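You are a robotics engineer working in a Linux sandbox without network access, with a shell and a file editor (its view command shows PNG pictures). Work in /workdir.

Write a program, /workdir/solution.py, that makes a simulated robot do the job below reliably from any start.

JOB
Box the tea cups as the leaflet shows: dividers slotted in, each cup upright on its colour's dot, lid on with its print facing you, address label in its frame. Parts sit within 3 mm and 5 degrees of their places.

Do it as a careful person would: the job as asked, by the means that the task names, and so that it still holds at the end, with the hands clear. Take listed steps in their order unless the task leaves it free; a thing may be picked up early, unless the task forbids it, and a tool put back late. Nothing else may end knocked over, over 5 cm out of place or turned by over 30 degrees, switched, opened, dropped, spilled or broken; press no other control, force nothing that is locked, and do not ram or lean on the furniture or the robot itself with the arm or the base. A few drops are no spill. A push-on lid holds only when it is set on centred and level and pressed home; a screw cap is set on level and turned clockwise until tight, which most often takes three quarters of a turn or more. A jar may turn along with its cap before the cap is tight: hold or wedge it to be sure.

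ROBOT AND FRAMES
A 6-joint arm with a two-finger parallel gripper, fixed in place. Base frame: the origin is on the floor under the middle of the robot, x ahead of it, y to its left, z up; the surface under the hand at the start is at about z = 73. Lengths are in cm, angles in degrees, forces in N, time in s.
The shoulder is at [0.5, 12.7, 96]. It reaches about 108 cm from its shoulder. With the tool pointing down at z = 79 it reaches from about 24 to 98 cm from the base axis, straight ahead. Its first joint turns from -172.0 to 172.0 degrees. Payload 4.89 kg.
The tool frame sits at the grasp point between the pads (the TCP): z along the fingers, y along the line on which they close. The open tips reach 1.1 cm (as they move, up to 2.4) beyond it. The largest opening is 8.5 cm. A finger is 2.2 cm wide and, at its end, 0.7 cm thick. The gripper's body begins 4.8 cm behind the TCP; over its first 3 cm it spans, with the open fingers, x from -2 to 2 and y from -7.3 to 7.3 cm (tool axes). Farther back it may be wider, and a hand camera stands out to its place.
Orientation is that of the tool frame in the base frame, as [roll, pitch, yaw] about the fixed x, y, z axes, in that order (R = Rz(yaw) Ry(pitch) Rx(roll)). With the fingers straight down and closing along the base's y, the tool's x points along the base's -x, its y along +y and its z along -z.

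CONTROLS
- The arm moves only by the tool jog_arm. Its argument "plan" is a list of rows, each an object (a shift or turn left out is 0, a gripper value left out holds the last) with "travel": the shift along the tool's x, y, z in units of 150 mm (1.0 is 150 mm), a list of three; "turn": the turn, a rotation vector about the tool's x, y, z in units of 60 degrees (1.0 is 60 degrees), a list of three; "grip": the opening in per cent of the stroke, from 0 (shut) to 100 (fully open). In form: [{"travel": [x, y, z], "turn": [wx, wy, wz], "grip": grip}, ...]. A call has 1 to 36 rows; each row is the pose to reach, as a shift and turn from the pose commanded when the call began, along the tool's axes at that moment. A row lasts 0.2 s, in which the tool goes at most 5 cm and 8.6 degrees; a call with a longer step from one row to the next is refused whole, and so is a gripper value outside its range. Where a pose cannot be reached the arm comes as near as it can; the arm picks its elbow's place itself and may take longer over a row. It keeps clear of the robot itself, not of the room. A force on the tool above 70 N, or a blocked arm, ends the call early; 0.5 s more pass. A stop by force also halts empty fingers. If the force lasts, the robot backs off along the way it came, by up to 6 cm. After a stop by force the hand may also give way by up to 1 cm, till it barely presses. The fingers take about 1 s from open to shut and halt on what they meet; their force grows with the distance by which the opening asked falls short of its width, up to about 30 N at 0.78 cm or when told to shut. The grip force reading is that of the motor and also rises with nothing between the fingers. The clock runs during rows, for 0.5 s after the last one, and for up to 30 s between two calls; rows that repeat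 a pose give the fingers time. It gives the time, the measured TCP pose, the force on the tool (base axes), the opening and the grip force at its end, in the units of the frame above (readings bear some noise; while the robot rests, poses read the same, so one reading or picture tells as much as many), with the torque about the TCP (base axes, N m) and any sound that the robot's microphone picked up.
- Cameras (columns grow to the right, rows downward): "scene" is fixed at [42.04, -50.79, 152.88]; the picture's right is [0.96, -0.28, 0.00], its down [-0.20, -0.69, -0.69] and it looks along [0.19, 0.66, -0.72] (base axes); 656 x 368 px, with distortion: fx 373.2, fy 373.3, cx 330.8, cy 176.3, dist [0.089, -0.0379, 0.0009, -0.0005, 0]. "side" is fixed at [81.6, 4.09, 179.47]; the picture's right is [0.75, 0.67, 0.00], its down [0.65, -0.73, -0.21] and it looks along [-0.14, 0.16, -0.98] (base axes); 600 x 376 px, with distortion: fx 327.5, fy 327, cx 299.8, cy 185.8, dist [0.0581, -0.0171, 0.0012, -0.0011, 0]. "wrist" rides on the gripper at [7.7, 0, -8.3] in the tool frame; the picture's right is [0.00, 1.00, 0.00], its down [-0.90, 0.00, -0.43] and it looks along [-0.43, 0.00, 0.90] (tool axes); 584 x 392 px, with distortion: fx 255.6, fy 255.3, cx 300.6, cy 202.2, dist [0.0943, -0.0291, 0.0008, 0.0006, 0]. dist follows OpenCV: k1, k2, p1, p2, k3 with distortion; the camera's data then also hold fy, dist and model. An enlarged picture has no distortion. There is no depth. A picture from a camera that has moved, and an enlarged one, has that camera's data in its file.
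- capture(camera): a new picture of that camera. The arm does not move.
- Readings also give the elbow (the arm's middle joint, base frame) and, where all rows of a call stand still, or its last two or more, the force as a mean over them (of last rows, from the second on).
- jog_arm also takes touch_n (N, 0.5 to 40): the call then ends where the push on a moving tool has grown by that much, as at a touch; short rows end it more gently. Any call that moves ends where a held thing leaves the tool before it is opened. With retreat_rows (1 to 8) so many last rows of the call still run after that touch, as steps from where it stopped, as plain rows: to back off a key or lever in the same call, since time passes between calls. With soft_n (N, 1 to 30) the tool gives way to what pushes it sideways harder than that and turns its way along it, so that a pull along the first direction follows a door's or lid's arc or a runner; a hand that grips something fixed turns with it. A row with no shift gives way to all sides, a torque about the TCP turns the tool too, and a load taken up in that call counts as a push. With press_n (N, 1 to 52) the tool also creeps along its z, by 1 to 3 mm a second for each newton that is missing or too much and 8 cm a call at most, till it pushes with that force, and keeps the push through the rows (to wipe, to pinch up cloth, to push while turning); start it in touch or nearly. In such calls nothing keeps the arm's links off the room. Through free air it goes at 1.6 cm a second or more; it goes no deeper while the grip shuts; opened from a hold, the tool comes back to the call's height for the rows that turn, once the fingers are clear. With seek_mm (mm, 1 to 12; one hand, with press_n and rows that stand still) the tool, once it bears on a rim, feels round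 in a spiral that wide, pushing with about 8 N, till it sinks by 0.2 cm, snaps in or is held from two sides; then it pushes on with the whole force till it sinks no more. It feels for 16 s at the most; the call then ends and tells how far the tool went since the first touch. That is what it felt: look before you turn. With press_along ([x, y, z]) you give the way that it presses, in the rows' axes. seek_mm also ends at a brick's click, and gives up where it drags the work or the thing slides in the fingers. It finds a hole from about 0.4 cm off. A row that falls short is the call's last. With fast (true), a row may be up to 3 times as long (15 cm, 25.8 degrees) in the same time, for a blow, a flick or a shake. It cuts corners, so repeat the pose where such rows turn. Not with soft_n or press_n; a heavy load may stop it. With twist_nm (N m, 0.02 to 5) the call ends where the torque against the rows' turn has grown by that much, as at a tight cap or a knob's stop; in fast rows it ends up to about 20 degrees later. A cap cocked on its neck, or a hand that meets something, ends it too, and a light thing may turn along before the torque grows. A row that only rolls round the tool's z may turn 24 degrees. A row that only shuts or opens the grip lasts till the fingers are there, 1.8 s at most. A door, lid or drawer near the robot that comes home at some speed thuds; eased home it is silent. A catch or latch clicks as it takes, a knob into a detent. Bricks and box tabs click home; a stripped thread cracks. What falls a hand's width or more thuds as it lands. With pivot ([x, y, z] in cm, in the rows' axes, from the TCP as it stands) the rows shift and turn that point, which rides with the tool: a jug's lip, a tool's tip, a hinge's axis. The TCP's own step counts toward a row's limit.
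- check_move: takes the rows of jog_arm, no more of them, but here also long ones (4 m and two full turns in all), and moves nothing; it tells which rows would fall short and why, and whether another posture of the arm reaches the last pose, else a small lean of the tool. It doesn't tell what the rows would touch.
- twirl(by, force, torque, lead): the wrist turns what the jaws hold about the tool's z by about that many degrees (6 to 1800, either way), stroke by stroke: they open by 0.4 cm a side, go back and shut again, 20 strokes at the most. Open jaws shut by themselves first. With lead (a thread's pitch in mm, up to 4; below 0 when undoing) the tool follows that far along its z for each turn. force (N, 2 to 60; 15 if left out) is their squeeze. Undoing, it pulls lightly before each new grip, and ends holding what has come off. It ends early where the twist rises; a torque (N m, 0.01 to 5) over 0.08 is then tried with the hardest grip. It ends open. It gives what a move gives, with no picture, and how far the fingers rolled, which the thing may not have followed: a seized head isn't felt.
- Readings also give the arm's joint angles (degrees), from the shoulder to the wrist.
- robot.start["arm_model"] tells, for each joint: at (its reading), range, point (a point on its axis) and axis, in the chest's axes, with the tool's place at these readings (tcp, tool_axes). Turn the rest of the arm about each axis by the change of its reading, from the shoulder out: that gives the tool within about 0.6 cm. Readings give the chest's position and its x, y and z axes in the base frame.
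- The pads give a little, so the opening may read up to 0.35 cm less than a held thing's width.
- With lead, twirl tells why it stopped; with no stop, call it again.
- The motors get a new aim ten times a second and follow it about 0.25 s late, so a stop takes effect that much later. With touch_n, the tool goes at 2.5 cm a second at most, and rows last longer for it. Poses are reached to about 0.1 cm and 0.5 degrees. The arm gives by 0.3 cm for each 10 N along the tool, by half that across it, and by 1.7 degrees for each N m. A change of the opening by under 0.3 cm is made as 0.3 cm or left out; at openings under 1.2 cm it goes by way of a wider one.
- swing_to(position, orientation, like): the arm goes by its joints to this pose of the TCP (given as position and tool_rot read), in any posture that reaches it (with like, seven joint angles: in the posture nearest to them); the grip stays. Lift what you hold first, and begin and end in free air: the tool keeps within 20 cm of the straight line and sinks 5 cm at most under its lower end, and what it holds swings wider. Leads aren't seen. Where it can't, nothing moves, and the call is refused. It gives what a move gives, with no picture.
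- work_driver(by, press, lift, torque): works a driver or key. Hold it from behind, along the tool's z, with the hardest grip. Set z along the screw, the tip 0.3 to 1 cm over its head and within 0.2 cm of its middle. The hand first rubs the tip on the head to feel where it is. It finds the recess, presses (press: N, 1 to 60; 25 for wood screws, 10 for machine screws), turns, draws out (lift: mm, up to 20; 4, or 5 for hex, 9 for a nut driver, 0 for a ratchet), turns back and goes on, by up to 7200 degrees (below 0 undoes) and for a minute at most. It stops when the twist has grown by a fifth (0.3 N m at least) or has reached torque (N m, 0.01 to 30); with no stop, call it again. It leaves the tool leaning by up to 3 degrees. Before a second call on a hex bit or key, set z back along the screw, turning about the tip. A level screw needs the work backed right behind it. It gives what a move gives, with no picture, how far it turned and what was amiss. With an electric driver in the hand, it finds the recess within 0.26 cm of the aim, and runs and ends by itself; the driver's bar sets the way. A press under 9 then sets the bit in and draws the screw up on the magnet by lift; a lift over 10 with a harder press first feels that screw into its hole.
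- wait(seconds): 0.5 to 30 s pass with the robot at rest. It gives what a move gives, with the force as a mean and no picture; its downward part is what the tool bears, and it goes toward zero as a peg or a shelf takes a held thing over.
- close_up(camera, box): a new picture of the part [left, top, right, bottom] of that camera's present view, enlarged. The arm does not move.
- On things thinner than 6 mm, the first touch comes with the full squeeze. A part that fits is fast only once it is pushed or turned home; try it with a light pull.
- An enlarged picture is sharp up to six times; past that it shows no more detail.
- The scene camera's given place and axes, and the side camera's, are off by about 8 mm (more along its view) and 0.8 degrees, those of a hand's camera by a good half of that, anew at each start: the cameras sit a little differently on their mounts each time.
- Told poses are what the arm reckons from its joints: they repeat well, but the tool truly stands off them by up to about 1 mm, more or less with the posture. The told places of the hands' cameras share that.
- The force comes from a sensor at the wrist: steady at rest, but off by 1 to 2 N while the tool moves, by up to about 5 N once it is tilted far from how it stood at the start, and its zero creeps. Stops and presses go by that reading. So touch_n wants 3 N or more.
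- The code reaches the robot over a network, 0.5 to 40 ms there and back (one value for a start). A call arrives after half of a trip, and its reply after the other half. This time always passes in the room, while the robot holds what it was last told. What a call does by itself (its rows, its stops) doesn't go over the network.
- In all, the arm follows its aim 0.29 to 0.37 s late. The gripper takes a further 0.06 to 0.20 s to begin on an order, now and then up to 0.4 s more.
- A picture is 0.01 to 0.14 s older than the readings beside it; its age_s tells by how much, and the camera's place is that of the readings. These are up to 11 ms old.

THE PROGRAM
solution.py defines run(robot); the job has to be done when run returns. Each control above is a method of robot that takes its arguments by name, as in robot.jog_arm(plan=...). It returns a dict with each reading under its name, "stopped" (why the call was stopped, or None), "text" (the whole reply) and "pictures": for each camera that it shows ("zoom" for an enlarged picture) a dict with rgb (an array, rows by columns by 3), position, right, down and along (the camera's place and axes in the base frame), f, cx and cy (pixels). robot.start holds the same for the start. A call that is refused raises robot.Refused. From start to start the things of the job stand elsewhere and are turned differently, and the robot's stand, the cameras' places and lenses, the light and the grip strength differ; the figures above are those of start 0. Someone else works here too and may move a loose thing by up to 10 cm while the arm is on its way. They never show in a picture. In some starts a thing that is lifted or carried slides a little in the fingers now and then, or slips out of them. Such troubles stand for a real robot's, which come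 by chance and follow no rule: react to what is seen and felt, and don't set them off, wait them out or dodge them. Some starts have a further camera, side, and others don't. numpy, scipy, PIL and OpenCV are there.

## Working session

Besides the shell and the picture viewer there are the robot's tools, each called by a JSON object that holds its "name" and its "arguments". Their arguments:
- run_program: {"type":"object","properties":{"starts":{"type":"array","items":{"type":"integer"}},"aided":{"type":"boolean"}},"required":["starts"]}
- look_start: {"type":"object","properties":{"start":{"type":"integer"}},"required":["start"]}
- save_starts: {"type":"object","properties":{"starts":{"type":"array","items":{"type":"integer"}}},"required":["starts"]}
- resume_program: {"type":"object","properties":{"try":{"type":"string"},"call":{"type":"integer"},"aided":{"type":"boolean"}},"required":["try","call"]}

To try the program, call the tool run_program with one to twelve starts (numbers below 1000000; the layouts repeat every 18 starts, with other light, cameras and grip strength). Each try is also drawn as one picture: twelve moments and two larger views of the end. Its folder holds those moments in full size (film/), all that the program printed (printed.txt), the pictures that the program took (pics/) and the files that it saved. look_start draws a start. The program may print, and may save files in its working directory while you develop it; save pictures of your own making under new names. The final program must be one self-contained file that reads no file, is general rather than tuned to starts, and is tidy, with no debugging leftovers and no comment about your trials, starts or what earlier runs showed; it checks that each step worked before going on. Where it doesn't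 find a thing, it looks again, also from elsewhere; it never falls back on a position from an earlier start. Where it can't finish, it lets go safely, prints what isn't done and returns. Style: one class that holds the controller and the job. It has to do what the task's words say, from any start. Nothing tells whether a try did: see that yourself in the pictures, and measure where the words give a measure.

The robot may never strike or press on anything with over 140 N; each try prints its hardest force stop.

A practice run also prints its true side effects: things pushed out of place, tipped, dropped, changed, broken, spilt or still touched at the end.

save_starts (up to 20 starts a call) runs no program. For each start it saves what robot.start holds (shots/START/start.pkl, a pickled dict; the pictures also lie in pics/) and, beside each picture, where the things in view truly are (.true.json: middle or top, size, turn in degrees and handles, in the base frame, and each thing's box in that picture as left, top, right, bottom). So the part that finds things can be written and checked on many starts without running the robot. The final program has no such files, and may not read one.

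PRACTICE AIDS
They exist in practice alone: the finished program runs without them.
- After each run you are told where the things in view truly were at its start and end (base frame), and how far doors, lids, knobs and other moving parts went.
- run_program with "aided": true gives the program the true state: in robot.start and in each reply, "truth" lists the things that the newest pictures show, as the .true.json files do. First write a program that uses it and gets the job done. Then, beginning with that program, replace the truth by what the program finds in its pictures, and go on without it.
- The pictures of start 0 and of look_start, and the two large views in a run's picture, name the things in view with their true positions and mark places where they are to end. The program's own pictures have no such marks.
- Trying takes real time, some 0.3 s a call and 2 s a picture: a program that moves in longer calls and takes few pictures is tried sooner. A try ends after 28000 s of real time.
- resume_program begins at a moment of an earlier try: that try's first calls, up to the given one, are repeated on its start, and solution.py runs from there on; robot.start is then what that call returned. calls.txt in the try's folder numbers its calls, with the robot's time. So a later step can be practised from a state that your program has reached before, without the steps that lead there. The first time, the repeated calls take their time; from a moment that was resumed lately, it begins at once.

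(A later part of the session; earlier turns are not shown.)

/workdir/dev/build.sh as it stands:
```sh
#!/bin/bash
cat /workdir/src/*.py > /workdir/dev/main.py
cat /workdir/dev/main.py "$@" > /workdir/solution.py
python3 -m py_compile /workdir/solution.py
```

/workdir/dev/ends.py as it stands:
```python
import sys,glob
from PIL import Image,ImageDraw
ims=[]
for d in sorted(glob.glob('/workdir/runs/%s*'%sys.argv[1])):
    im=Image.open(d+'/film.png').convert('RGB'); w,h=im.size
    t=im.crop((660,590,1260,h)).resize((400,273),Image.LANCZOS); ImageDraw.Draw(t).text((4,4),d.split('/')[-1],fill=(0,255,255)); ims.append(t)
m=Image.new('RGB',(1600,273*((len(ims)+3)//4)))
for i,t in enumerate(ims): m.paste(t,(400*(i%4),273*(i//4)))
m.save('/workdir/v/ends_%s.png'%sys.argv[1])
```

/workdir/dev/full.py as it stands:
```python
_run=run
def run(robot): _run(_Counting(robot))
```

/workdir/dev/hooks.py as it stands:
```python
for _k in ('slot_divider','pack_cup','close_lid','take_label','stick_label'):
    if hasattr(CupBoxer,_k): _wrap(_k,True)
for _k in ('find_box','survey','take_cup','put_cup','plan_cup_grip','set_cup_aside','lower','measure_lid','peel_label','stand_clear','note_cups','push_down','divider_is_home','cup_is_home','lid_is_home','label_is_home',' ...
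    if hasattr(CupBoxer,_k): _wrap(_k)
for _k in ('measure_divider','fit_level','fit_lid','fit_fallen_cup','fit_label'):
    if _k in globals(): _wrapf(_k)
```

{"name": "resume_program", "arguments": {"try": "060_start171", "call": 371}}

```text
start 171: the program ran to its end; ended at 1566 s after 357 calls; force stops 0; side effects: none; picture: runs/090_start171/film.png
truly, at the start (base frame, cm): long divider middle [55.0, 23.0, 75.5], turned -90.0 degrees; short divider middle [67.5, -7.0, 75.5], turned -90.0 degrees; short divider middle [72.0, -7.0, 75.5], turned -90.0 degrees; short divider middle [76.5, -7.0, 75.5], turned -90.0 degrees; short divider middle [81.0, -7.0, 75.5], turned -90.0 degrees; blue tea cup middle [60.3, 38.1, 76.1], turned -29.0 degrees; green tea cup middle [70.0, 45.4, 76.1], turned -101.0 degrees; yellow tea cup middle [50.2, 51.5, 76.1], turned -130.0 degrees; red tea cup middle [48.7, 42.9, 76.1], turned 105.0 degrees; white tea cup middle [78.1, 48.7, 76.1], turned 99.0 degrees; yellow tea cup middle [78.5, 39.0, 76.1], turned 132.0 degrees; red tea cup middle [64.3, 55.8, 76.1], turned 40.0 degrees; white tea cup middle [94.4, 47.0, 76.1], turned 145.0 degrees; blue tea cup middle [61.7, 28.9, 76.1], turned -38.0 degrees; green tea cup middle [62.8, 47.0, 76.1], turned 101.0 degrees; gift box lid middle [56.1, -6.4, 77.8], turned -94.0 degrees
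truly, at the end (base frame, cm): gift box lid middle [72.6, 17.0, 79.0], turned -90.0 degrees; white address label middle [72.5, 8.4, 81.0], turned -90.0 degrees; gift box middle [72.6, 17.1, 75.6], turned -90.0 degrees; cup set leaflet middle [93.8, 17.9, 86.3], turned -88.0 degrees; grooved post middle [53.5, -29.0, 79.5], turned -90.0 degrees
1 -0.04/-0.15 | 1 -0.11/-0.09 | 1 -0.08/-0.11 | 1 0.02/-0.10 | 1 0.11/-0.05 | 1 0.31/-0.11 | 2 0.11/-0.07 | 1 0.06/-0.07 | 1 0.15/-0.07 | 2 0.09/-0.12 | 1 0.07/-0.03 | 8 0.21/0.09 | 2 0.07/-0.06 | 1 0.10/-0.02 | 1 0.68/-0.02 | 2 0.07/-0.04 | 1 0.16/-0.05 | 1 0.05/-0.03 | 2 0.09/0.04 | 2 0.20/-0.10 | (array([ 0.16040836, -0.06449323,  0.        ]), np.float64(0.4499217504362605))
```

```bash
cd /workdir && dev/build.sh && python3 dev/lint.py; cp -r src dev/src_090; dev/build.sh dev/log.py dev/full.py
```

```text
unused fn run
unread fields []
no doc __init__ 10
```

{"name": "run_program", "arguments": {"starts": [218,219,220,221,222,223,224,225,226,227,228,229]}}

```text
start 218: the program ran to its end; ended at 965 s after 473 calls; force stops 0; side effects: none; picture: runs/091_start218/film.png
truly, at the start (base frame, cm): long divider middle [55.0, -22.0, 75.5], turned -90.0 degrees; short divider middle [67.5, -52.0, 75.5], turned -90.0 degrees; short divider middle [72.0, -52.0, 75.5], turned -90.0 degrees; short divider middle [76.5, -52.0, 75.5], turned -90.0 degrees; short divider middle [81.0, -52.0, 75.5], turned -90.0 degrees; blue tea cup middle [50.1, -8.4, 76.1], turned -44.0 degrees; green tea cup middle [50.2, -18.2, 76.1], turned -105.0 degrees; yellow tea cup middle [53.7, 6.2, 76.1], turned 135.0 degrees; red tea cup middle [62.6, -23.2, 76.1], turned -176.0 degrees; white tea cup middle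 [77.3, 0.5, 76.1], turned -9.0 degrees; yellow tea cup middle [80.1, -9.7, 76.1], turned -166.0 degrees; red tea cup middle [66.3, 6.7, 76.1], turned 167.0 degrees; white tea cup middle [90.2, 1.2, 76.1], turned -26.0 degrees; blue tea cup middle [73.0, -6.6, 76.1], turned -89.0 degrees; green tea cup middle [61.2, -30.7, 76.1], turned -73.0 degrees; gift box lid middle [57.1, -56.4, 77.8], turned -97.0 degrees
truly, at the end (base frame, cm): long divider middle [72.5, -28.0, 76.2], turned -90.0 degrees; short divider middle [72.4, -25.6, 76.2], turned 0.0 degrees; short divider middle [72.5, -35.3, 76.2], turned 0.0 degrees; short divider middle [72.5, -30.5, 76.2], turned 0.0 degrees; short divider middle [72.4, -20.7, 76.2], turned 0.0 degrees; blue tea cup middle [75.0, -32.9, 77.3], turned -45.0 degrees; green tea cup middle [74.9, -37.8, 77.3], turned -105.0 degrees; yellow tea cup middle [75.0, -18.1, 77.3], turned 135.0 degrees; red tea cup middle [70.1, -32.9, 77.3], turned -151.0 degrees; white tea cup middle [74.9, -27.9, 77.3], turned -9.0 degrees; yellow tea cup middle [70.1, -28.0, 77.3], turned -151.0 degrees; red tea cup middle [75.0, -23.0, 77.3], turned 167.0 degrees; white tea cup middle [70.1, -37.8, 77.3], turned -27.0 degrees; blue tea cup middle [70.0, -18.1, 77.3], turned -88.0 degrees; green tea cup middle [70.1, -23.1, 77.3], turned -74.0 degrees; gift box lid middle [72.5, -27.9, 79.0], turned -90.0 degrees
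!! put_cup #241 a yellow cup slipped out of the fingers
!! not home cup_is_home #245
!! pack_cup #287 no yellow cup was found
!! not home cup_is_home #291
Done: the cups are boxed, the lid is on and the label is in its frame.

start 219: the program ran to its end; ended at 882 s after 402 calls; force stops 0; side effects: none; picture: runs/091_start219/film.png
truly, at the start (base frame, cm): long divider middle [60.0, 18.0, 75.5], turned -90.0 degrees; short divider middle [72.5, -12.0, 75.5], turned -90.0 degrees; short divider middle [77.0, -12.0, 75.5], turned -90.0 degrees; short divider middle [81.5, -12.0, 75.5], turned -90.0 degrees; short divider middle [86.0, -12.0, 75.5], turned -90.0 degrees; blue tea cup middle [94.0, 44.0, 76.1], turned -80.0 degrees; green tea cup middle [65.4, 25.7, 76.1], turned 25.0 degrees; yellow tea cup middle [77.5, 48.0, 76.1], turned -178.0 degrees; red tea cup middle [68.2, 40.3, 76.1], turned 116.0 degrees; white tea cup middle [76.5, 31.2, 76.1], turned 130.0 degrees; yellow tea cup middle [67.7, 32.8, 76.1], turned -14.0 degrees; red tea cup middle [55.0, 32.8, 76.1], turned -106.0 degrees; white tea cup middle [60.7, 47.3, 76.1], turned -159.0 degrees; blue tea cup middle [66.9, 18.0, 76.1], turned 75.0 degrees; green tea cup middle [57.6, 39.5, 76.1], turned -15.0 degrees; gift box lid middle [61.6, -16.3, 77.8], turned -90.0 degrees
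truly, at the end (base frame, cm): long divider middle [77.5, 12.0, 76.2], turned -90.0 degrees; short divider middle [77.6, 9.6, 76.2], turned 0.0 degrees; short divider middle [77.5, 14.4, 76.2], turned 0.0 degrees; short divider middle [77.6, 4.7, 76.2], turned 0.0 degrees; short divider middle [77.6, 19.3, 76.2], turned 0.0 degrees; blue tea cup middle [75.1, 21.8, 77.3], turned -81.0 degrees; green tea cup middle [80.0, 2.2, 77.3], turned 26.0 degrees; yellow tea cup middle [75.1, 12.0, 77.3], turned -178.0 degrees; red tea cup middle [75.1, 7.1, 77.3], turned 116.0 degrees; white tea cup middle [75.1, 2.2, 77.3], turned 131.0 degrees; yellow tea cup middle [80.0, 21.8, 77.3], turned -13.0 degrees; red tea cup middle [79.9, 16.9, 77.3], turned -103.0 degrees; white tea cup middle [80.0, 12.1, 77.3], turned -156.0 degrees; blue tea cup middle [80.0, 7.2, 77.3], turned 61.0 degrees; green tea cup middle [75.1, 16.9, 77.3], turned -12.0 degrees; gift box lid middle [77.6, 12.0, 79.0], turned -90.0 degrees
!! slot_divider #111 a divider slipped out of the fingers
!! not home divider_is_home #114
!! take_cup #179 a white cup is not where it was seen
!! not home cup_is_home #183
Done: the cups are boxed, the lid is on and the label is in its frame.

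start 220: the program ran to its end; ended at 867 s after 384 calls; force stops 0; side effects: none; picture: runs/091_start220/film.png
truly, at the start (base frame, cm): long divider middle [65.0, 23.0, 75.5], turned -90.0 degrees; short divider middle [77.5, -7.0, 75.5], turned -90.0 degrees; short divider middle [82.0, -7.0, 75.5], turned -90.0 degrees; short divider middle [86.5, -7.0, 75.5], turned -90.0 degrees; short divider middle [91.0, -7.0, 75.5], turned -90.0 degrees; blue tea cup middle [56.6, 40.1, 76.1], turned -115.0 degrees; green tea cup middle [56.5, 31.5, 76.1], turned -55.0 degrees; yellow tea cup middle [66.0, 53.4, 76.1], turned -13.0 degrees; red tea cup middle [58.9, 20.1, 76.1], turned -171.0 degrees; white tea cup middle [84.4, 49.0, 76.1], turned 82.0 degrees; yellow tea cup middle [96.8, 39.9, 76.1], turned 89.0 degrees; red tea cup middle [70.6, 44.5, 76.1], turned 44.0 degrees; white tea cup middle [71.3, 25.1, 76.1], turned -164.0 degrees; blue tea cup middle [77.7, 37.6, 76.1], turned 83.0 degrees; green tea cup middle [63.9, 47.3, 76.1], turned -87.0 degrees; gift box lid middle [65.8, -12.0, 77.8], turned 104.0 degrees
truly, at the end (base frame, cm): long divider middle [82.5, 17.0, 76.2], turned -90.0 degrees; short divider middle [82.5, 19.5, 76.2], turned 0.0 degrees; short divider middle [82.5, 24.4, 76.2], turned 0.0 degrees; short divider middle [82.5, 9.6, 76.2], turned 0.0 degrees; short divider middle [82.6, 14.6, 76.2], turned 0.0 degrees; blue tea cup middle [84.9, 12.2, 77.3], turned -115.0 degrees; green tea cup middle [85.0, 7.2, 77.3], turned -55.0 degrees; yellow tea cup middle [85.0, 26.9, 77.3], turned -13.0 degrees; red tea cup middle [84.9, 21.9, 77.3], turned -171.0 degrees; white tea cup middle [80.1,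 7.2, 77.3], turned 82.0 degrees; yellow tea cup middle [80.0, 17.1, 77.3], turned 95.0 degrees; red tea cup middle [80.1, 12.1, 77.3], turned 44.0 degrees; white tea cup middle [84.9, 17.0, 77.3], turned -164.0 degrees; blue tea cup middle [80.1, 26.8, 77.3], turned 83.0 degrees; green tea cup middle [80.1, 22.0, 77.3], turned -87.0 degrees; gift box lid middle [82.5, 17.1, 79.0], turned -90.0 degrees
!! slot_divider #91 a divider slipped out of the fingers
!! not home divider_is_home #94
Done: the cups are boxed, the lid is on and the label is in its frame.

start 221: the program ran to its end; ended at 853 s after 422 calls; force stops 0; side effects: none; picture: runs/091_start221/film.png
truly, at the start (base frame, cm): long divider middle [50.0, 33.0, 75.5], turned -90.0 degrees; short divider middle [62.5, 3.0, 75.5], turned -90.0 degrees; short divider middle [67.0, 3.0, 75.5], turned -90.0 degrees; short divider middle [71.5, 3.0, 75.5], turned -90.0 degrees; short divider middle [76.0, 3.0, 75.5], turned -90.0 degrees; blue tea cup middle [44.8, 23.6, 76.1], turned 101.0 degrees; green tea cup middle [44.7, 45.2, 76.1], turned -65.0 degrees; yellow tea cup middle [41.8, 32.2, 76.1], turned 103.0 degrees; red tea cup middle [62.5, 55.1, 76.1], turned -151.0 degrees; white tea cup middle [71.0, 46.5, 76.1], turned 59.0 degrees; yellow tea cup middle [55.9, 24.5, 76.1], turned -129.0 degrees; red tea cup middle [59.5, 64.0, 76.1], turned -18.0 degrees; white tea cup middle [56.6, 39.0, 76.1], turned -47.0 degrees; blue tea cup middle [90.7, 52.5, 76.1], turned -51.0 degrees; green tea cup middle [54.8, 49.3, 76.1], turned -18.0 degrees; gift box lid middle [48.9, 0.7, 77.8], turned -91.0 degrees
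truly, at the end (base frame, cm): long divider middle [67.5, 27.0, 76.2], turned -90.0 degrees; short divider middle [67.5, 29.5, 76.2], turned 180.0 degrees; short divider middle [67.4, 19.7, 76.2], turned 180.0 degrees; short divider middle [67.5, 34.4, 76.2], turned 180.0 degrees; short divider middle [67.5, 24.6, 76.2], turned 180.0 degrees; blue tea cup middle [70.0, 22.2, 77.3], turned 101.0 degrees; green tea cup middle [70.0, 17.3, 77.3], turned -66.0 degrees; yellow tea cup middle [69.9, 36.8, 77.3], turned 103.0 degrees; red tea cup middle [65.0, 22.1, 77.3], turned -153.0 degrees; white tea cup middle [65.1, 17.3, 77.3], turned 59.0 degrees; yellow tea cup middle [65.1, 27.0, 77.3], turned -129.0 degrees; red tea cup middle [69.9, 32.0, 77.3], turned -18.0 degrees; white tea cup middle [69.9, 27.1, 77.3], turned -51.0 degrees; blue tea cup middle [65.0, 36.9, 77.3], turned -54.0 degrees; green tea cup middle [65.0, 32.0, 77.3], turned -17.0 degrees; gift box lid middle [67.6, 27.1, 79.0], turned -90.0 degrees
!! take_cup #204 a red cup is not where it was seen
!! not home cup_is_home #208
Done: the cups are boxed, the lid is on and the label is in its frame.

start 222: the program ran to its end; ended at 811 s after 368 calls; force stops 0; side effects: none; picture: runs/091_start222/film.png
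truly, at the start (base frame, cm): long divider middle [50.0, 18.0, 75.5], turned -90.0 degrees; short divider middle [62.5, -12.0, 75.5], turned -90.0 degrees; short divider middle [67.0, -12.0, 75.5], turned -90.0 degrees; short divider middle [71.5, -12.0, 75.5], turned -90.0 degrees; short divider middle [76.0, -12.0, 75.5], turned -90.0 degrees; blue tea cup middle [88.8, 37.1, 76.1], turned 34.0 degrees; green tea cup middle [79.5, 34.0, 76.1], turned 60.0 degrees; yellow tea cup middle [57.2, 29.2, 76.1], turned -167.0 degrees; red tea cup middle [67.9, 31.6, 76.1], turned 149.0 degrees; white tea cup middle [53.4, 37.4, 76.1], turned 140.0 degrees; yellow tea cup middle [81.3, 42.7, 76.1], turned 86.0 degrees; red tea cup middle [56.8, 10.6, 76.1], turned 171.0 degrees; white tea cup middle [70.9, 40.0, 76.1], turned 54.0 degrees; blue tea cup middle [63.0, 40.2, 76.1], turned 91.0 degrees; green tea cup middle [74.5, 48.2, 76.1], turned -154.0 degrees; gift box lid middle [52.2, -14.2, 77.8], turned -85.0 degrees
truly, at the end (base frame, cm): long divider middle [67.5, 12.1, 76.2], turned -90.0 degrees; short divider middle [67.6, 14.5, 76.2], turned 0.0 degrees; short divider middle [67.5, 4.7, 76.2], turned 0.0 degrees; short divider middle [67.5, 19.4, 76.2], turned 0.0 degrees; short divider middle [67.6, 9.6, 76.2], turned 0.0 degrees; blue tea cup middle [65.1, 21.9, 77.3], turned 33.0 degrees; green tea cup middle [70.0, 2.3, 77.3], turned 60.0 degrees; yellow tea cup middle [69.9, 21.8, 77.3], turned -166.0 degrees; red tea cup middle [65.1, 7.2, 77.3], turned 149.0 degrees; white tea cup middle [69.9, 12.1, 77.3], turned 140.0 degrees; yellow tea cup middle [65.1, 12.1, 77.3], turned 86.0 degrees; red tea cup middle [70.0, 17.0, 77.3], turned 161.0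 degrees; white tea cup middle [65.1, 2.2, 77.3], turned 54.0 degrees; blue tea cup middle [70.0, 7.2, 77.3], turned 97.0 degrees; green tea cup middle [65.1, 16.9, 77.3], turned -154.0 degrees; gift box lid middle [67.6, 12.1, 79.0], turned -90.0 degrees
!! put_cup #143 a blue cup slipped out of the fingers
!! not home cup_is_home #147
Done: the cups are boxed, the lid is on and the label is in its frame.

start 223: the program ran to its end; ended at 802 s after 367 calls; force stops 0; side effects: none; picture: runs/091_start223/film.png
truly, at the start (base frame, cm): long divider middle [55.0, 28.0, 75.5], turned -90.0 degrees; short divider middle [67.5, -2.0, 75.5], turned -90.0 degrees; short divider middle [72.0, -2.0, 75.5], turned -90.0 degrees; short divider middle [76.5, -2.0, 75.5], turned -90.0 degrees; short divider middle [81.0, -2.0, 75.5], turned -90.0 degrees; blue tea cup middle [82.2, 56.8, 76.1], turned 22.0 degrees; green tea cup middle [60.6, 35.5, 76.1], turned 102.0 degrees; yellow tea cup middle [61.7, 43.3, 76.1], turned 162.0 degrees; red tea cup middle [55.0, 55.6, 76.1], turned 135.0 degrees; white tea cup middle [69.4, 42.1, 76.1], turned -147.0 degrees; yellow tea cup middle [76.9, 42.1, 76.1], turned 113.0 degrees; red tea cup middle [63.7, 52.0, 76.1], turned -65.0 degrees; white tea cup middle [72.9, 50.2, 76.1], turned 74.0 degrees; blue tea cup middle [73.6, 58.0, 76.1], turned -132.0 degrees; green tea cup middle [60.8, 24.9, 76.1], turned 120.0 degrees; gift box lid middle [56.9, -4.0, 77.8], turned 87.0 degrees
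truly, at the end (base frame, cm): long divider middle [72.5, 22.1, 76.2], turned -90.0 degrees; short divider middle [72.6, 19.7, 76.2], turned 0.0 degrees; short divider middle [72.5, 29.5, 76.2], turned 0.0 degrees; short divider middle [72.5, 24.5, 76.2], turned 0.0 degrees; short divider middle [72.5, 14.8, 76.2], turned 0.0 degrees; blue tea cup middle [70.0, 31.9, 77.3], turned 23.0 degrees; green tea cup middle [70.0, 27.1, 77.3], turned 102.0 degrees; yellow tea cup middle [74.9, 31.9, 77.3], turned 162.0 degrees; red tea cup middle [74.9, 27.1, 77.3], turned 135.0 degrees; white tea cup middle [75.1, 22.1, 77.3], turned -147.0 degrees; yellow tea cup middle [70.1, 22.1, 77.3], turned 113.0 degrees; red tea cup middle [70.2, 17.2, 77.3], turned -65.0 degrees; white tea cup middle [70.1, 12.4, 77.3], turned 74.0 degrees; blue tea cup middle [74.9, 17.3, 77.3], turned -131.0 degrees; green tea cup middle [74.9, 12.3, 77.3], turned 120.0 degrees; gift box lid middle [72.5, 22.2, 79.0], turned -90.0 degrees
Done: the cups are boxed, the lid is on and the label is in its frame.

start 224: the program ran to its end; ended at 750 s after 350 calls; force stops 0; side effects: none; picture: runs/091_start224/film.png
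truly, at the start (base frame, cm): long divider middle [70.0, 13.0, 75.5], turned -90.0 degrees; short divider middle [82.5, -17.0, 75.5], turned -90.0 degrees; short divider middle [87.0, -17.0, 75.5], turned -90.0 degrees; short divider middle [91.5, -17.0, 75.5], turned -90.0 degrees; short divider middle [96.0, -17.0, 75.5], turned -90.0 degrees; blue tea cup middle [85.4, 33.8, 76.1], turned 24.0 degrees; green tea cup middle [65.7, 5.8, 76.1], turned -103.0 degrees; yellow tea cup middle [65.6, 14.8, 76.1], turned 118.0 degrees; red tea cup middle [79.1, 25.9, 76.1], turned 165.0 degrees; white tea cup middle [86.4, 25.3, 76.1], turned -60.0 degrees; yellow tea cup middle [93.6, 41.5, 76.1], turned -62.0 degrees; red tea cup middle [62.7, 26.4, 76.1], turned 30.0 degrees; white tea cup middle [69.6, 43.2, 76.1], turned 160.0 degrees; blue tea cup middle [77.2, 11.3, 76.1], turned 107.0 degrees; green tea cup middle [77.8, 36.5, 76.1], turned 42.0 degrees; gift box lid middle [69.5, -15.5, 77.8], turned 98.0 degrees
truly, at the end (base frame, cm): long divider middle [87.5, 7.0, 76.2], turned -90.0 degrees; short divider middle [87.5, 14.3, 76.2], turned 0.0 degrees; short divider middle [87.5, -0.4, 76.2], turned 0.0 degrees; short divider middle [87.5, 4.5, 76.2], turned 0.0 degrees; short divider middle [87.5, 9.4, 76.2], turned 0.0 degrees; blue tea cup middle [85.0, 16.9, 77.3], turned 24.0 degrees; green tea cup middle [89.9, -2.8, 77.3], turned -103.0 degrees; yellow tea cup middle [89.9, 16.9, 77.3], turned 118.0 degrees; red tea cup middle [85.1, 2.1, 77.3], turned 165.0 degrees; white tea cup middle [85.1, -2.8, 77.3], turned -55.0 degrees; yellow tea cup middle [85.0, 7.0, 77.3], turned -62.0 degrees; white tea cup middle [90.0, 7.1, 77.3], turned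 161.0 degrees; blue tea cup middle [89.9, 2.1, 77.3], turned 88.0 degrees; green tea cup middle [85.0, 11.9, 77.3], turned 42.0 degrees; gift box lid middle [87.5, 7.0, 79.0], turned -90.0 degrees; white address label middle [87.5, -1.4, 81.0], turned -90.0 degrees
Done: the cups are boxed, the lid is on and the label is in its frame.

start 225: the program ran to its end; ended at 1136 s after 564 calls; force stops 0; side effects: none; picture: runs/091_start225/film.png
truly, at the start (base frame, cm): long divider middle [55.0, 23.0, 75.5], turned -90.0 degrees; short divider middle [67.5, -7.0, 75.5], turned -90.0 degrees; short divider middle [72.0, -7.0, 75.5], turned -90.0 degrees; short divider middle [76.5, -7.0, 75.5], turned -90.0 degrees; short divider middle [81.0, -7.0, 75.5], turned -90.0 degrees; blue tea cup middle [60.3, 38.1, 76.1], turned -29.0 degrees; green tea cup middle [70.0, 45.4, 76.1], turned -101.0 degrees; yellow tea cup middle [50.2, 51.5, 76.1], turned -130.0 degrees; red tea cup middle [48.7, 42.9, 76.1], turned 105.0 degrees; white tea cup middle [78.1, 48.7, 76.1], turned 99.0 degrees; yellow tea cup middle [78.5, 39.0, 76.1], turned 132.0 degrees; red tea cup middle [64.3, 55.8, 76.1], turned 40.0 degrees; white tea cup middle [94.4, 47.0, 76.1], turned 145.0 degrees; blue tea cup middle [61.7, 28.9, 76.1], turned -38.0 degrees; green tea cup middle [62.8, 47.0, 76.1], turned 101.0 degrees; gift box lid middle [56.1, -6.4, 77.8], turned -94.0 degrees
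truly, at the end (base frame, cm): long divider middle [72.5, 17.0, 76.2], turned -90.0 degrees; short divider middle [72.6, 9.6, 76.2], turned 0.0 degrees; short divider middle [72.5, 19.4, 76.2], turned 0.0 degrees; short divider middle [72.5, 24.3, 76.2], turned 0.0 degrees; short divider middle [72.5, 14.5, 76.2], turned 0.0 degrees; blue tea cup middle [70.1, 26.7, 77.3], turned -29.0 degrees; green tea cup middle [70.0, 21.8, 77.3], turned -69.0 degrees; yellow tea cup middle [75.0, 26.8, 77.3], turned -130.0 degrees; red tea cup middle [75.0, 21.9, 77.3], turned 100.0 degrees; white tea cup middle [75.0, 17.0, 77.3], turned 99.0 degrees; yellow tea cup middle [70.0, 17.0, 77.3], turned 132.0 degrees; red tea cup middle [70.1, 12.1, 77.3], turned 40.0 degrees; white tea cup middle [70.2, 7.1, 77.3], turned 147.0 degrees; blue tea cup middle [75.0, 12.1, 77.3], turned -47.0 degrees; green tea cup middle [75.0, 7.1, 77.3], turned 100.0 degrees; gift box lid middle [72.5, 17.0, 79.0], turned -90.0 degrees
!! slot_divider #108 a divider slipped out of the fingers
!! not home divider_is_home #111
!! put_cup #223 a white cup did not go down
!! slide_in #288 a white cup does not go into its place
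!! not home cup_is_home #294
!! put_cup #346 a green cup slipped out of the fingers
!! not home cup_is_home #350
!! pack_cup #404 no green cup was found
!! not home cup_is_home #408
Done: the cups are boxed, the lid is on and the label is in its frame.

start 226: the program ran to its end; ended at 899 s after 443 calls; force stops 0; side effects: none; picture: runs/091_start226/film.png
truly, at the start (base frame, cm): long divider middle [65.0, 23.0, 75.5], turned -90.0 degrees; short divider middle [77.5, -7.0, 75.5], turned -90.0 degrees; short divider middle [82.0, -7.0, 75.5], turned -90.0 degrees; short divider middle [86.5, -7.0, 75.5], turned -90.0 degrees; short divider middle [91.0, -7.0, 75.5], turned -90.0 degrees; blue tea cup middle [75.0, 36.6, 76.1], turned 3.0 degrees; green tea cup middle [78.9, 51.7, 76.1], turned -76.0 degrees; yellow tea cup middle [89.8, 54.7, 76.1], turned -44.0 degrees; red tea cup middle [71.8, 43.2, 76.1], turned 30.0 degrees; white tea cup middle [93.4, 35.5, 76.1], turned -35.0 degrees; yellow tea cup middle [94.9, 28.7, 76.1], turned -84.0 degrees; red tea cup middle [70.1, 22.6, 76.1], turned 65.0 degrees; white tea cup middle [68.6, 52.4, 76.1], turned 38.0 degrees; blue tea cup middle [98.5, 48.9, 76.1], turned 117.0 degrees; green tea cup middle [59.4, 32.4, 76.1], turned 119.0 degrees; gift box lid middle [65.2, -8.3, 77.8], turned -93.0 degrees
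truly, at the end (base frame, cm): long divider middle [82.4, 17.0, 76.2], turned -90.0 degrees; short divider middle [82.4, 24.4, 76.2], turned 0.0 degrees; short divider middle [82.4, 14.5, 76.2], turned 0.0 degrees; short divider middle [82.5, 19.4, 76.2], turned 0.0 degrees; short divider middle [82.4, 9.6, 76.2], turned 0.0 degrees; blue tea cup middle [84.9, 12.1, 77.3], turned 2.0 degrees; green tea cup middle [80.0, 21.9, 77.3], turned -76.0 degrees; yellow tea cup middle [84.9, 26.8, 77.3], turned -44.0 degrees; red tea cup middle [80.0, 12.1, 77.3], turned 29.0 degrees; white tea cup middle [80.0, 7.2, 77.3], turned -35.0 degrees; yellow tea cup middle [80.0, 17.0, 77.3], turned -81.0 degrees; red tea cup middle [84.8, 21.9, 77.3], turned 65.0 degrees; white tea cup middle [84.9, 17.0, 77.3], turned 38.0 degrees; blue tea cup middle [79.9, 26.8, 77.3], turned 117.0 degrees; green tea cup middle [84.9, 7.1, 77.3], turned 119.0 degrees; gift box lid middle [82.5, 17.1, 79.0], turned -90.0 degrees
!! take_cup #179 a yellow cup is not where it was seen
!! not home cup_is_home #183
Done: the cups are boxed, the lid is on and the label is in its frame.

start 227: the program ran to its end; ended at 743 s after 368 calls; force stops 0; side effects: none; picture: runs/091_start227/film.png
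truly, at the start (base frame, cm): long divider middle [60.0, 23.0, 75.5], turned -90.0 degrees; short divider middle [72.5, -7.0, 75.5], turned -90.0 degrees; short divider middle [77.0, -7.0, 75.5], turned -90.0 degrees; short divider middle [81.5, -7.0, 75.5], turned -90.0 degrees; short divider middle [86.0, -7.0, 75.5], turned -90.0 degrees; blue tea cup middle [64.9, 7.8, 76.1], turned -27.0 degrees; green tea cup middle [83.6, 46.3, 76.1], turned 2.0 degrees; yellow tea cup middle [67.8, 35.2, 76.1], turned 77.0 degrees; red tea cup middle [55.5, 47.1, 76.1], turned 136.0 degrees; white tea cup middle [76.1, 45.2, 76.1], turned -57.0 degrees; yellow tea cup middle [66.3, 16.4, 76.1], turned -81.0 degrees; red tea cup middle [53.8, 35.2, 76.1], turned 107.0 degrees; white tea cup middle [78.0, 37.4, 76.1], turned -6.0 degrees; blue tea cup middle [97.4, 41.1, 76.1], turned -98.0 degrees; green tea cup middle [65.1, 24.2, 76.1], turned 112.0 degrees; gift box lid middle [60.7, -10.8, 77.8], turned -94.0 degrees
truly, at the end (base frame, cm): long divider middle [77.5, 17.0, 76.2], turned -90.0 degrees; short divider middle [77.5, 14.5, 76.2], turned 0.0 degrees; short divider middle [77.6, 24.4, 76.2], turned 0.0 degrees; short divider middle [77.5, 9.7, 76.2], turned 0.0 degrees; short divider middle [77.5, 19.5, 76.2], turned 0.0 degrees; blue tea cup middle [80.0, 12.1, 77.3], turned -37.0 degrees; green tea cup middle [75.1, 21.9, 77.3], turned 2.0 degrees; yellow tea cup middle [75.1, 17.1, 77.3], turned 77.0 degrees; red tea cup middle [75.1, 12.1, 77.3], turned 135.0 degrees; white tea cup middle [75.1, 7.2, 77.3], turned -57.0 degrees; yellow tea cup middle [80.0, 26.8, 77.3], turned -81.0 degrees; red tea cup middle [80.0, 22.0, 77.3], turned 107.0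 degrees; white tea cup middle [80.0, 17.0, 77.3], turned -6.0 degrees; blue tea cup middle [75.0, 26.9, 77.3], turned -98.0 degrees; green tea cup middle [80.0, 7.2, 77.3], turned 111.0 degrees; gift box lid middle [77.6, 17.1, 79.0], turned -90.0 degrees
Done: the cups are boxed, the lid is on and the label is in its frame.

start 228: the program ran to its end; ended at 849 s after 394 calls; force stops 0; side effects: none; picture: runs/091_start228/film.png
truly, at the start (base frame, cm): long divider middle [70.0, 28.0, 75.5], turned -90.0 degrees; short divider middle [82.5, -2.0, 75.5], turned -90.0 degrees; short divider middle [87.0, -2.0, 75.5], turned -90.0 degrees; short divider middle [91.5, -2.0, 75.5], turned -90.0 degrees; short divider middle [96.0, -2.0, 75.5], turned -90.0 degrees; blue tea cup middle [76.9, 20.2, 76.1], turned -165.0 degrees; green tea cup middle [76.2, 51.7, 76.1], turned 70.0 degrees; yellow tea cup middle [63.0, 55.9, 76.1], turned 158.0 degrees; red tea cup middle [62.8, 43.3, 76.1], turned -25.0 degrees; white tea cup middle [65.5, 33.1, 76.1], turned 45.0 degrees; yellow tea cup middle [89.7, 42.5, 76.1], turned 167.0 degrees; red tea cup middle [70.5, 58.5, 76.1], turned 92.0 degrees; white tea cup middle [78.1, 59.5, 76.1], turned 177.0 degrees; blue tea cup middle [90.5, 57.2, 76.1], turned 50.0 degrees; green tea cup middle [69.8, 52.3, 76.1], turned 7.0 degrees; gift box lid middle [72.1, 0.2, 77.8], turned -94.0 degrees
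truly, at the end (base frame, cm): long divider middle [87.5, 22.1, 76.2], turned -90.0 degrees; short divider middle [87.4, 24.5, 76.2], turned 0.0 degrees; short divider middle [87.5, 14.7, 76.2], turned 0.0 degrees; short divider middle [87.5, 19.6, 76.2], turned 0.0 degrees; short divider middle [87.5, 29.4, 76.2], turned 0.0 degrees; blue tea cup middle [89.9, 17.1, 77.3], turned -180.0 degrees; green tea cup middle [85.0, 26.9, 77.3], turned 68.0 degrees; yellow tea cup middle [89.9, 31.8, 77.3], turned 153.0 degrees; red tea cup middle [90.0, 27.0, 77.3], turned -25.0 degrees; white tea cup middle [90.0, 22.1, 77.3], turned 45.0 degrees; yellow tea cup middle [85.0, 22.0, 77.3], turned 167.0 degrees; red tea cup middle [85.0, 17.3, 77.3], turned 94.0 degrees; white tea cup middle [85.0, 12.2, 77.3], turned 177.0 degrees; blue tea cup middle [85.0, 31.8, 77.3], turned 50.0 degrees; green tea cup middle [89.9, 12.2, 77.3], turned 12.0 degrees; gift box lid middle [87.4, 22.1, 79.0], turned -90.0 degrees
!! take_cup #122 a green cup is not where it was seen
!! not home cup_is_home #126
Done: the cups are boxed, the lid is on and the label is in its frame.

start 229: the program ran to its end; ended at 805 s after 371 calls; force stops 0; side effects: none; picture: runs/091_start229/film.png
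truly, at the start (base frame, cm): long divider middle [60.0, 33.0, 75.5], turned -90.0 degrees; short divider middle [72.5, 3.0, 75.5], turned -90.0 degrees; short divider middle [77.0, 3.0, 75.5], turned -90.0 degrees; short divider middle [81.5, 3.0, 75.5], turned -90.0 degrees; short divider middle [86.0, 3.0, 75.5], turned -90.0 degrees; blue tea cup middle [53.0, 35.6, 76.1], turned 82.0 degrees; green tea cup middle [62.9, 53.8, 76.1], turned 4.0 degrees; yellow tea cup middle [63.3, 65.1, 76.1], turned -143.0 degrees; red tea cup middle [66.7, 23.3, 76.1], turned -90.0 degrees; white tea cup middle [90.3, 57.6, 76.1], turned 87.0 degrees; yellow tea cup middle [66.4, 34.2, 76.1], turned 175.0 degrees; red tea cup middle [72.8, 54.0, 76.1], turned 115.0 degrees; white tea cup middle [64.5, 45.8, 76.1], turned 158.0 degrees; blue tea cup middle [83.5, 51.4, 76.1], turned -178.0 degrees; green tea cup middle [55.6, 50.4, 76.1], turned 129.0 degrees; gift box lid middle [62.0, 0.9, 77.8], turned -82.0 degrees
truly, at the end (base frame, cm): long divider middle [77.5, 27.0, 76.2], turned -90.0 degrees; short divider middle [77.5, 29.4, 76.2], turned 179.0 degrees; short divider middle [77.5, 34.3, 76.2], turned 180.0 degrees; short divider middle [77.5, 19.6, 76.2], turned 180.0 degrees; short divider middle [77.5, 24.6, 76.2], turned 180.0 degrees; blue tea cup middle [79.9, 22.2, 77.3], turned 86.0 degrees; green tea cup middle [75.0, 31.9, 77.3], turned 4.0 degrees; yellow tea cup middle [75.0, 27.1, 77.3], turned -143.0 degrees; red tea cup middle [79.9, 31.9, 77.3], turned -100.0 degrees; white tea cup middle [96.1, 54.1, 76.1], turned 81.0 degrees; yellow tea cup middle [79.9, 36.8, 77.3], turned 170.0 degrees; red tea cup middle [74.9, 22.2, 77.3], turned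 115.0 degrees; white tea cup middle [79.9, 27.0, 77.3], turned 159.0 degrees; blue tea cup middle [75.0, 36.8, 77.3], turned -172.0 degrees; green tea cup middle [79.9, 17.3, 77.3], turned 130.0 degrees; gift box lid middle [62.0, 0.9, 77.8], turned -82.0 degrees
!! take_cup #192 a white cup is not where it was seen
!! not home cup_is_home #196
!! take_cup #278 there is no room to take a white cup
!! not home cup_is_home #282
!! take_cup #312 there is no room to take a white cup
!! not home cup_is_home #316
!! take_cup #332 there is no room to take a white cup
!! not home cup_is_home #336
!! take_cup #366 there is no room to take a white cup
!! not home cup_is_home #370
Stopped: there is no room to take a white cup. Not done: cup 6 (white), the lid, taking the label, sticking the label on.
```

```bash
cd /workdir && ls && wc -l src/*.py && python3 dev/ends.py 091 && cat runs/091_start225/log.txt | tail -80
```

```text
__pycache__
dev
pics
runs
shots
solution.py
src
start0
v
   59 src/00_head.py
  664 src/10_helpers.py
  335 src/20_ctrl.py
  523 src/30_job.py
 1581 total
> label_miss view {place=[72.52, 8.62, 81.06] yaw=-89.90 share=1.00} #530
  = fit_level {place=[72.51, 8.55, 81.06] yaw=-90.25 share=0.99}
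< label_miss [[-0.07, 0.0, 0.0] 0.35]
    #531 t 1072.5 13  [72.45, 9.24, 84.12] [168.2, -0.1, -179.9] F [-0.7, 0.3, -0.5] M [-0.03, -0.04, -0.01] o 0.05 30.4 
> lower [72.48, 9.22, 83.1] 4 0.10 #531
    #532 t 1073.9 10 {'touch_n': 4} [72.43, 9.24, 83.87] [168.2, -0.1, -179.9] F [-0.2, 0.5, -0.6] M [0.0, -0.04, 0.0] o 0.05 30.7 stopped in row 5: the force on the tool changed by as much as was asked; the commanded pose now lies on the ro
< lower 0.77
    #534 t 1077.7 3  [72.46, 9.22, 83.66] [168.2, -0.1, -179.9] F [-0.93, 0.18, 1.08] M [0.02, -0.09, -0.01] o 0.99 0.0 
> lower [72.43, 9.24, 81.32] 8 0.20 #535
    #536 t 1081.8 13 {'touch_n': 8} [72.49, 9.2, 83.61] [168.2, -0.1, -179.9] F [-1.5, -0.1, 0.9] M [-0.06, -0.09, -0.01] o 0.99 0.0 stopped in row 5: the force on the tool changed by as much as was asked; the commanded pose now lies on the ro
< lower 2.29
    #538 t 1085.5 3  [72.47, 9.2, 83.6] [168.2, -0.1, -179.9] F [-0.85, 0.41, 1.66] M [-0.06, -0.05, 0.0] o 0.99 0.1 
  look laid_label_miss #540
  = fit_level {place=[72.44, 8.69, 81.06] yaw=-90.03 share=1.00}
  = fit_label {place=[72.44, 8.69, 81.06] yaw=-90.03 share=1.00}
> label_miss view {place=[72.44, 8.69, 81.06] yaw=-90.03 share=1.00} #540
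  = fit_level {place=[72.44, 8.62, 81.06] yaw=-90.33 share=1.00}
< label_miss [[-0.07, 0.0, 0.0] 0.30]
> leave_label #540
    #541 t 1089.4 3  [72.49, 9.39, 83.64] [168.3, 0.0, -179.9] F [0.07, 0.04, 2.82] M [-0.08, -0.11, -0.01] o 1.4 0.2 
    #542 t 1090.6 3  [72.47, 9.58, 83.68] [167.9, 0.3, -179.9] F [0.63, -0.36, 3.02] M [-0.03, -0.12, -0.01] o 1.79 0.1 
    #543 t 1091.8 3  [72.48, 9.77, 83.71] [168.0, 0.2, -179.9] F [-0.9, -0.79, 2.44] M [0.06, -0.04, -0.02] o 2.21 0.3 
    #544 t 1093.1 3  [72.46, 9.98, 83.71] [168.1, 0.2, -179.8] F [-1.04, -1.12, 2.64] M [-0.04, -0.05, 0.0] o 2.6 0.6 
    #545 t 1094.3 3  [72.48, 10.18, 83.74] [168.2, 0.1, -179.8] F [-1.83, -0.45, 2.47] M [-0.01, -0.14, -0.03] o 3.04 1.1 
    #546 t 1096.2 6  [72.45, 10.22, 85.11] [168.1, 0.2, -179.8] F [-0.7, 0.4, -0.7] M [-0.02, -0.1, -0.03] o 2.99 0.0 
    #547 t 1097.8 5  [72.46, 10.21, 89.11] [168.1, 0.2, -179.8] F [-0.3, 0.2, -0.4] M [0.0, -0.04, -0.03] o 2.99 0.1 
> label_is_home #547
    #548 t 1099.9 7  [76.52, 8.54, 86.66] [179.9, -19.9, 179.9] F [-0.6, 0.2, -1.4] M [-0.02, -0.02, 0.04] o 8.51 0.0 
  look label_lies_right #549
  = fit_level {place=[72.44, 8.7, 81.06] yaw=270.04 share=1.00}
  = fit_label {place=[72.44, 8.7, 81.06] yaw=270.04 share=1.00}
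> label_miss view {place=[72.44, 8.7, 81.06] yaw=270.04 share=1.00} #549
  = fit_level {place=[72.43, 8.62, 81.06] yaw=-90.32 share=1.00}
< label_miss [[-0.07, 0.0, 0.0] 0.36]
> push_down [71.28, 6.06, 81.06] 10 #549
    #550 t 1103.8 9  [71.21, 6.08, 86.67] [-179.9, 0.2, -135.2] F [0.4, 0.4, -0.6] M [-0.06, 0.07, -0.02] o 0.0 29.9 
> lower [71.28, 6.06, 82.66] 10 0.30 #550
    #551 t 1107.3 14 {'touch_n': 10} [71.23, 6.04, 83.41] [180.0, 0.1, -135.3] F [-0.1, 0.2, 0.8] M [-0.06, -0.06, -0.02] o 0.0 27.6 stopped in row 14: the force on the tool changed by as much as was asked; the commanded pose now lies on the r
< lower 0.75
< push_down -0.05
> push_down [73.68, 6.06, 81.06] 10 #551
    #552 t 1108.6 3  [73.7, 6.06, 86.65] [179.7, -0.1, -134.8] F [-0.6, 0.4, -1.2] M [-0.08, -0.08, -0.02] o 0.0 30.4 
> lower [73.68, 6.06, 82.66] 10 0.30 #552
    #553 t 1112.1 14 {'touch_n': 10} [73.75, 6.03, 83.41] [179.7, 0.0, -134.8] F [-0.3, 0.8, 0.7] M [-0.14, -0.09, -0.01] o 0.0 28.4 stopped in row 14: the force on the tool changed by as much as was asked; the commanded pose now lies on the r
< lower 0.75
< push_down -0.05
> push_down [71.28, 8.53, 81.06] 10 #553
    #554 t 1113.5 4  [71.23, 8.53, 86.6] [179.9, 0.1, -135.3] F [0.0, 0.6, -0.5] M [-0.06, -0.01, 0.0] o 0.0 29.5 
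> lower [71.28, 8.53, 82.66] 10 0.30 #554
    #555 t 1117.0 14 {'touch_n': 10} [71.27, 8.58, 83.42] [179.9, 0.1, -135.3] F [0.5, 1.0, 0.5] M [-0.14, 0.02, -0.01] o 0.0 28.0 stopped in row 14: the force on the tool changed by as much as was asked; the commanded pose now lies on the r
< lower 0.76
< push_down -0.04
> push_down [73.68, 8.53, 81.06] 10 #555
    #556 t 1118.3 3  [73.68, 8.62, 86.6] [-179.8, -0.3, -134.8] F [-0.5, 0.3, -0.9] M [-0.05, -0.07, -0.02] o 0.0 29.5 
> lower [73.68, 8.53, 82.66] 10 0.30 #556
    #557 t 1121.8 14 {'touch_n': 10} [73.69, 8.58, 83.44] [-179.8, -0.2, -134.8] F [-0.2, 0.7, 0.3] M [-0.07, -0.07, -0.01] o 0.0 28.4 stopped in row 14: the force on the tool changed by as much as was asked; the commanded pose now lies on the r
< lower 0.78
< push_down -0.02
> push_down [71.29, 11.0, 81.06] 10 #557
    #558 t 1123.2 4  [71.28, 10.94, 86.6] [-179.9, 0.3, -135.3] F [-0.4, 0.3, -1.0] M [-0.03, -0.08, -0.02] o 0.0 30.2 
> lower [71.29, 11.0, 82.66] 10 0.30 #558
    #559 t 1126.4 14 {'touch_n': 10} [71.28, 10.92, 83.41] [-179.9, 0.3, -135.3] F [-0.4, 0.7, -0.1] M [-0.1, -0.03, 0.0] o 0.0 27.8 stopped in row 13: the force on the tool changed by as much as was asked; the commanded pose now lies on the r
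< lower 0.75
< push_down -0.05
> push_down [73.69, 11.0, 81.06] 10 #559
    #560 t 1127.6 3  [73.65, 11.07, 86.62] [179.9, -0.4, -134.8] F [-0.7, 0.9, -0.7] M [-0.11, -0.1, -0.02] o 0.0 30.0 
> lower [73.69, 11.0, 82.66] 10 0.30 #560
    #561 t 1131.2 14 {'touch_n': 10} [73.73, 11.05, 83.42] [179.9, -0.3, -134.8] F [0.1, 0.6, 0.7] M [-0.04, -0.03, 0.01] o 0.0 27.9 stopped in row 14: the force on the tool changed by as much as was asked; the commanded pose now lies on the r
< lower 0.76
< push_down -0.04
    #562 t 1134.4 13  [76.4, 8.52, 86.58] [179.8, -20.0, -179.9] F [-0.5, 0.5, -0.5] M [-0.07, -0.06, 0.06] o 8.49 0.0 
  look label_lies_right #563
  = fit_level {place=[72.5, 8.69, 81.06] yaw=270.05 share=1.00}
  = fit_label {place=[72.5, 8.69, 81.06] yaw=270.05 share=1.00}
> label_miss view {place=[72.5, 8.69, 81.06] yaw=270.05 share=1.00} #563
  = fit_level {place=[72.49, 8.61, 81.06] yaw=-90.31 share=1.00}
< label_miss [[-0.08, 0.01, 0.0] 0.36]
< label_is_home True
> stand_clear #563
    #564 t 1136.2 4  [76.39, 8.53, 88.94] [179.8, -20.0, -179.9] F [-0.8, 0.2, -0.9] M [-0.03, -0.08, 0.0] o 8.49 0.1 
```

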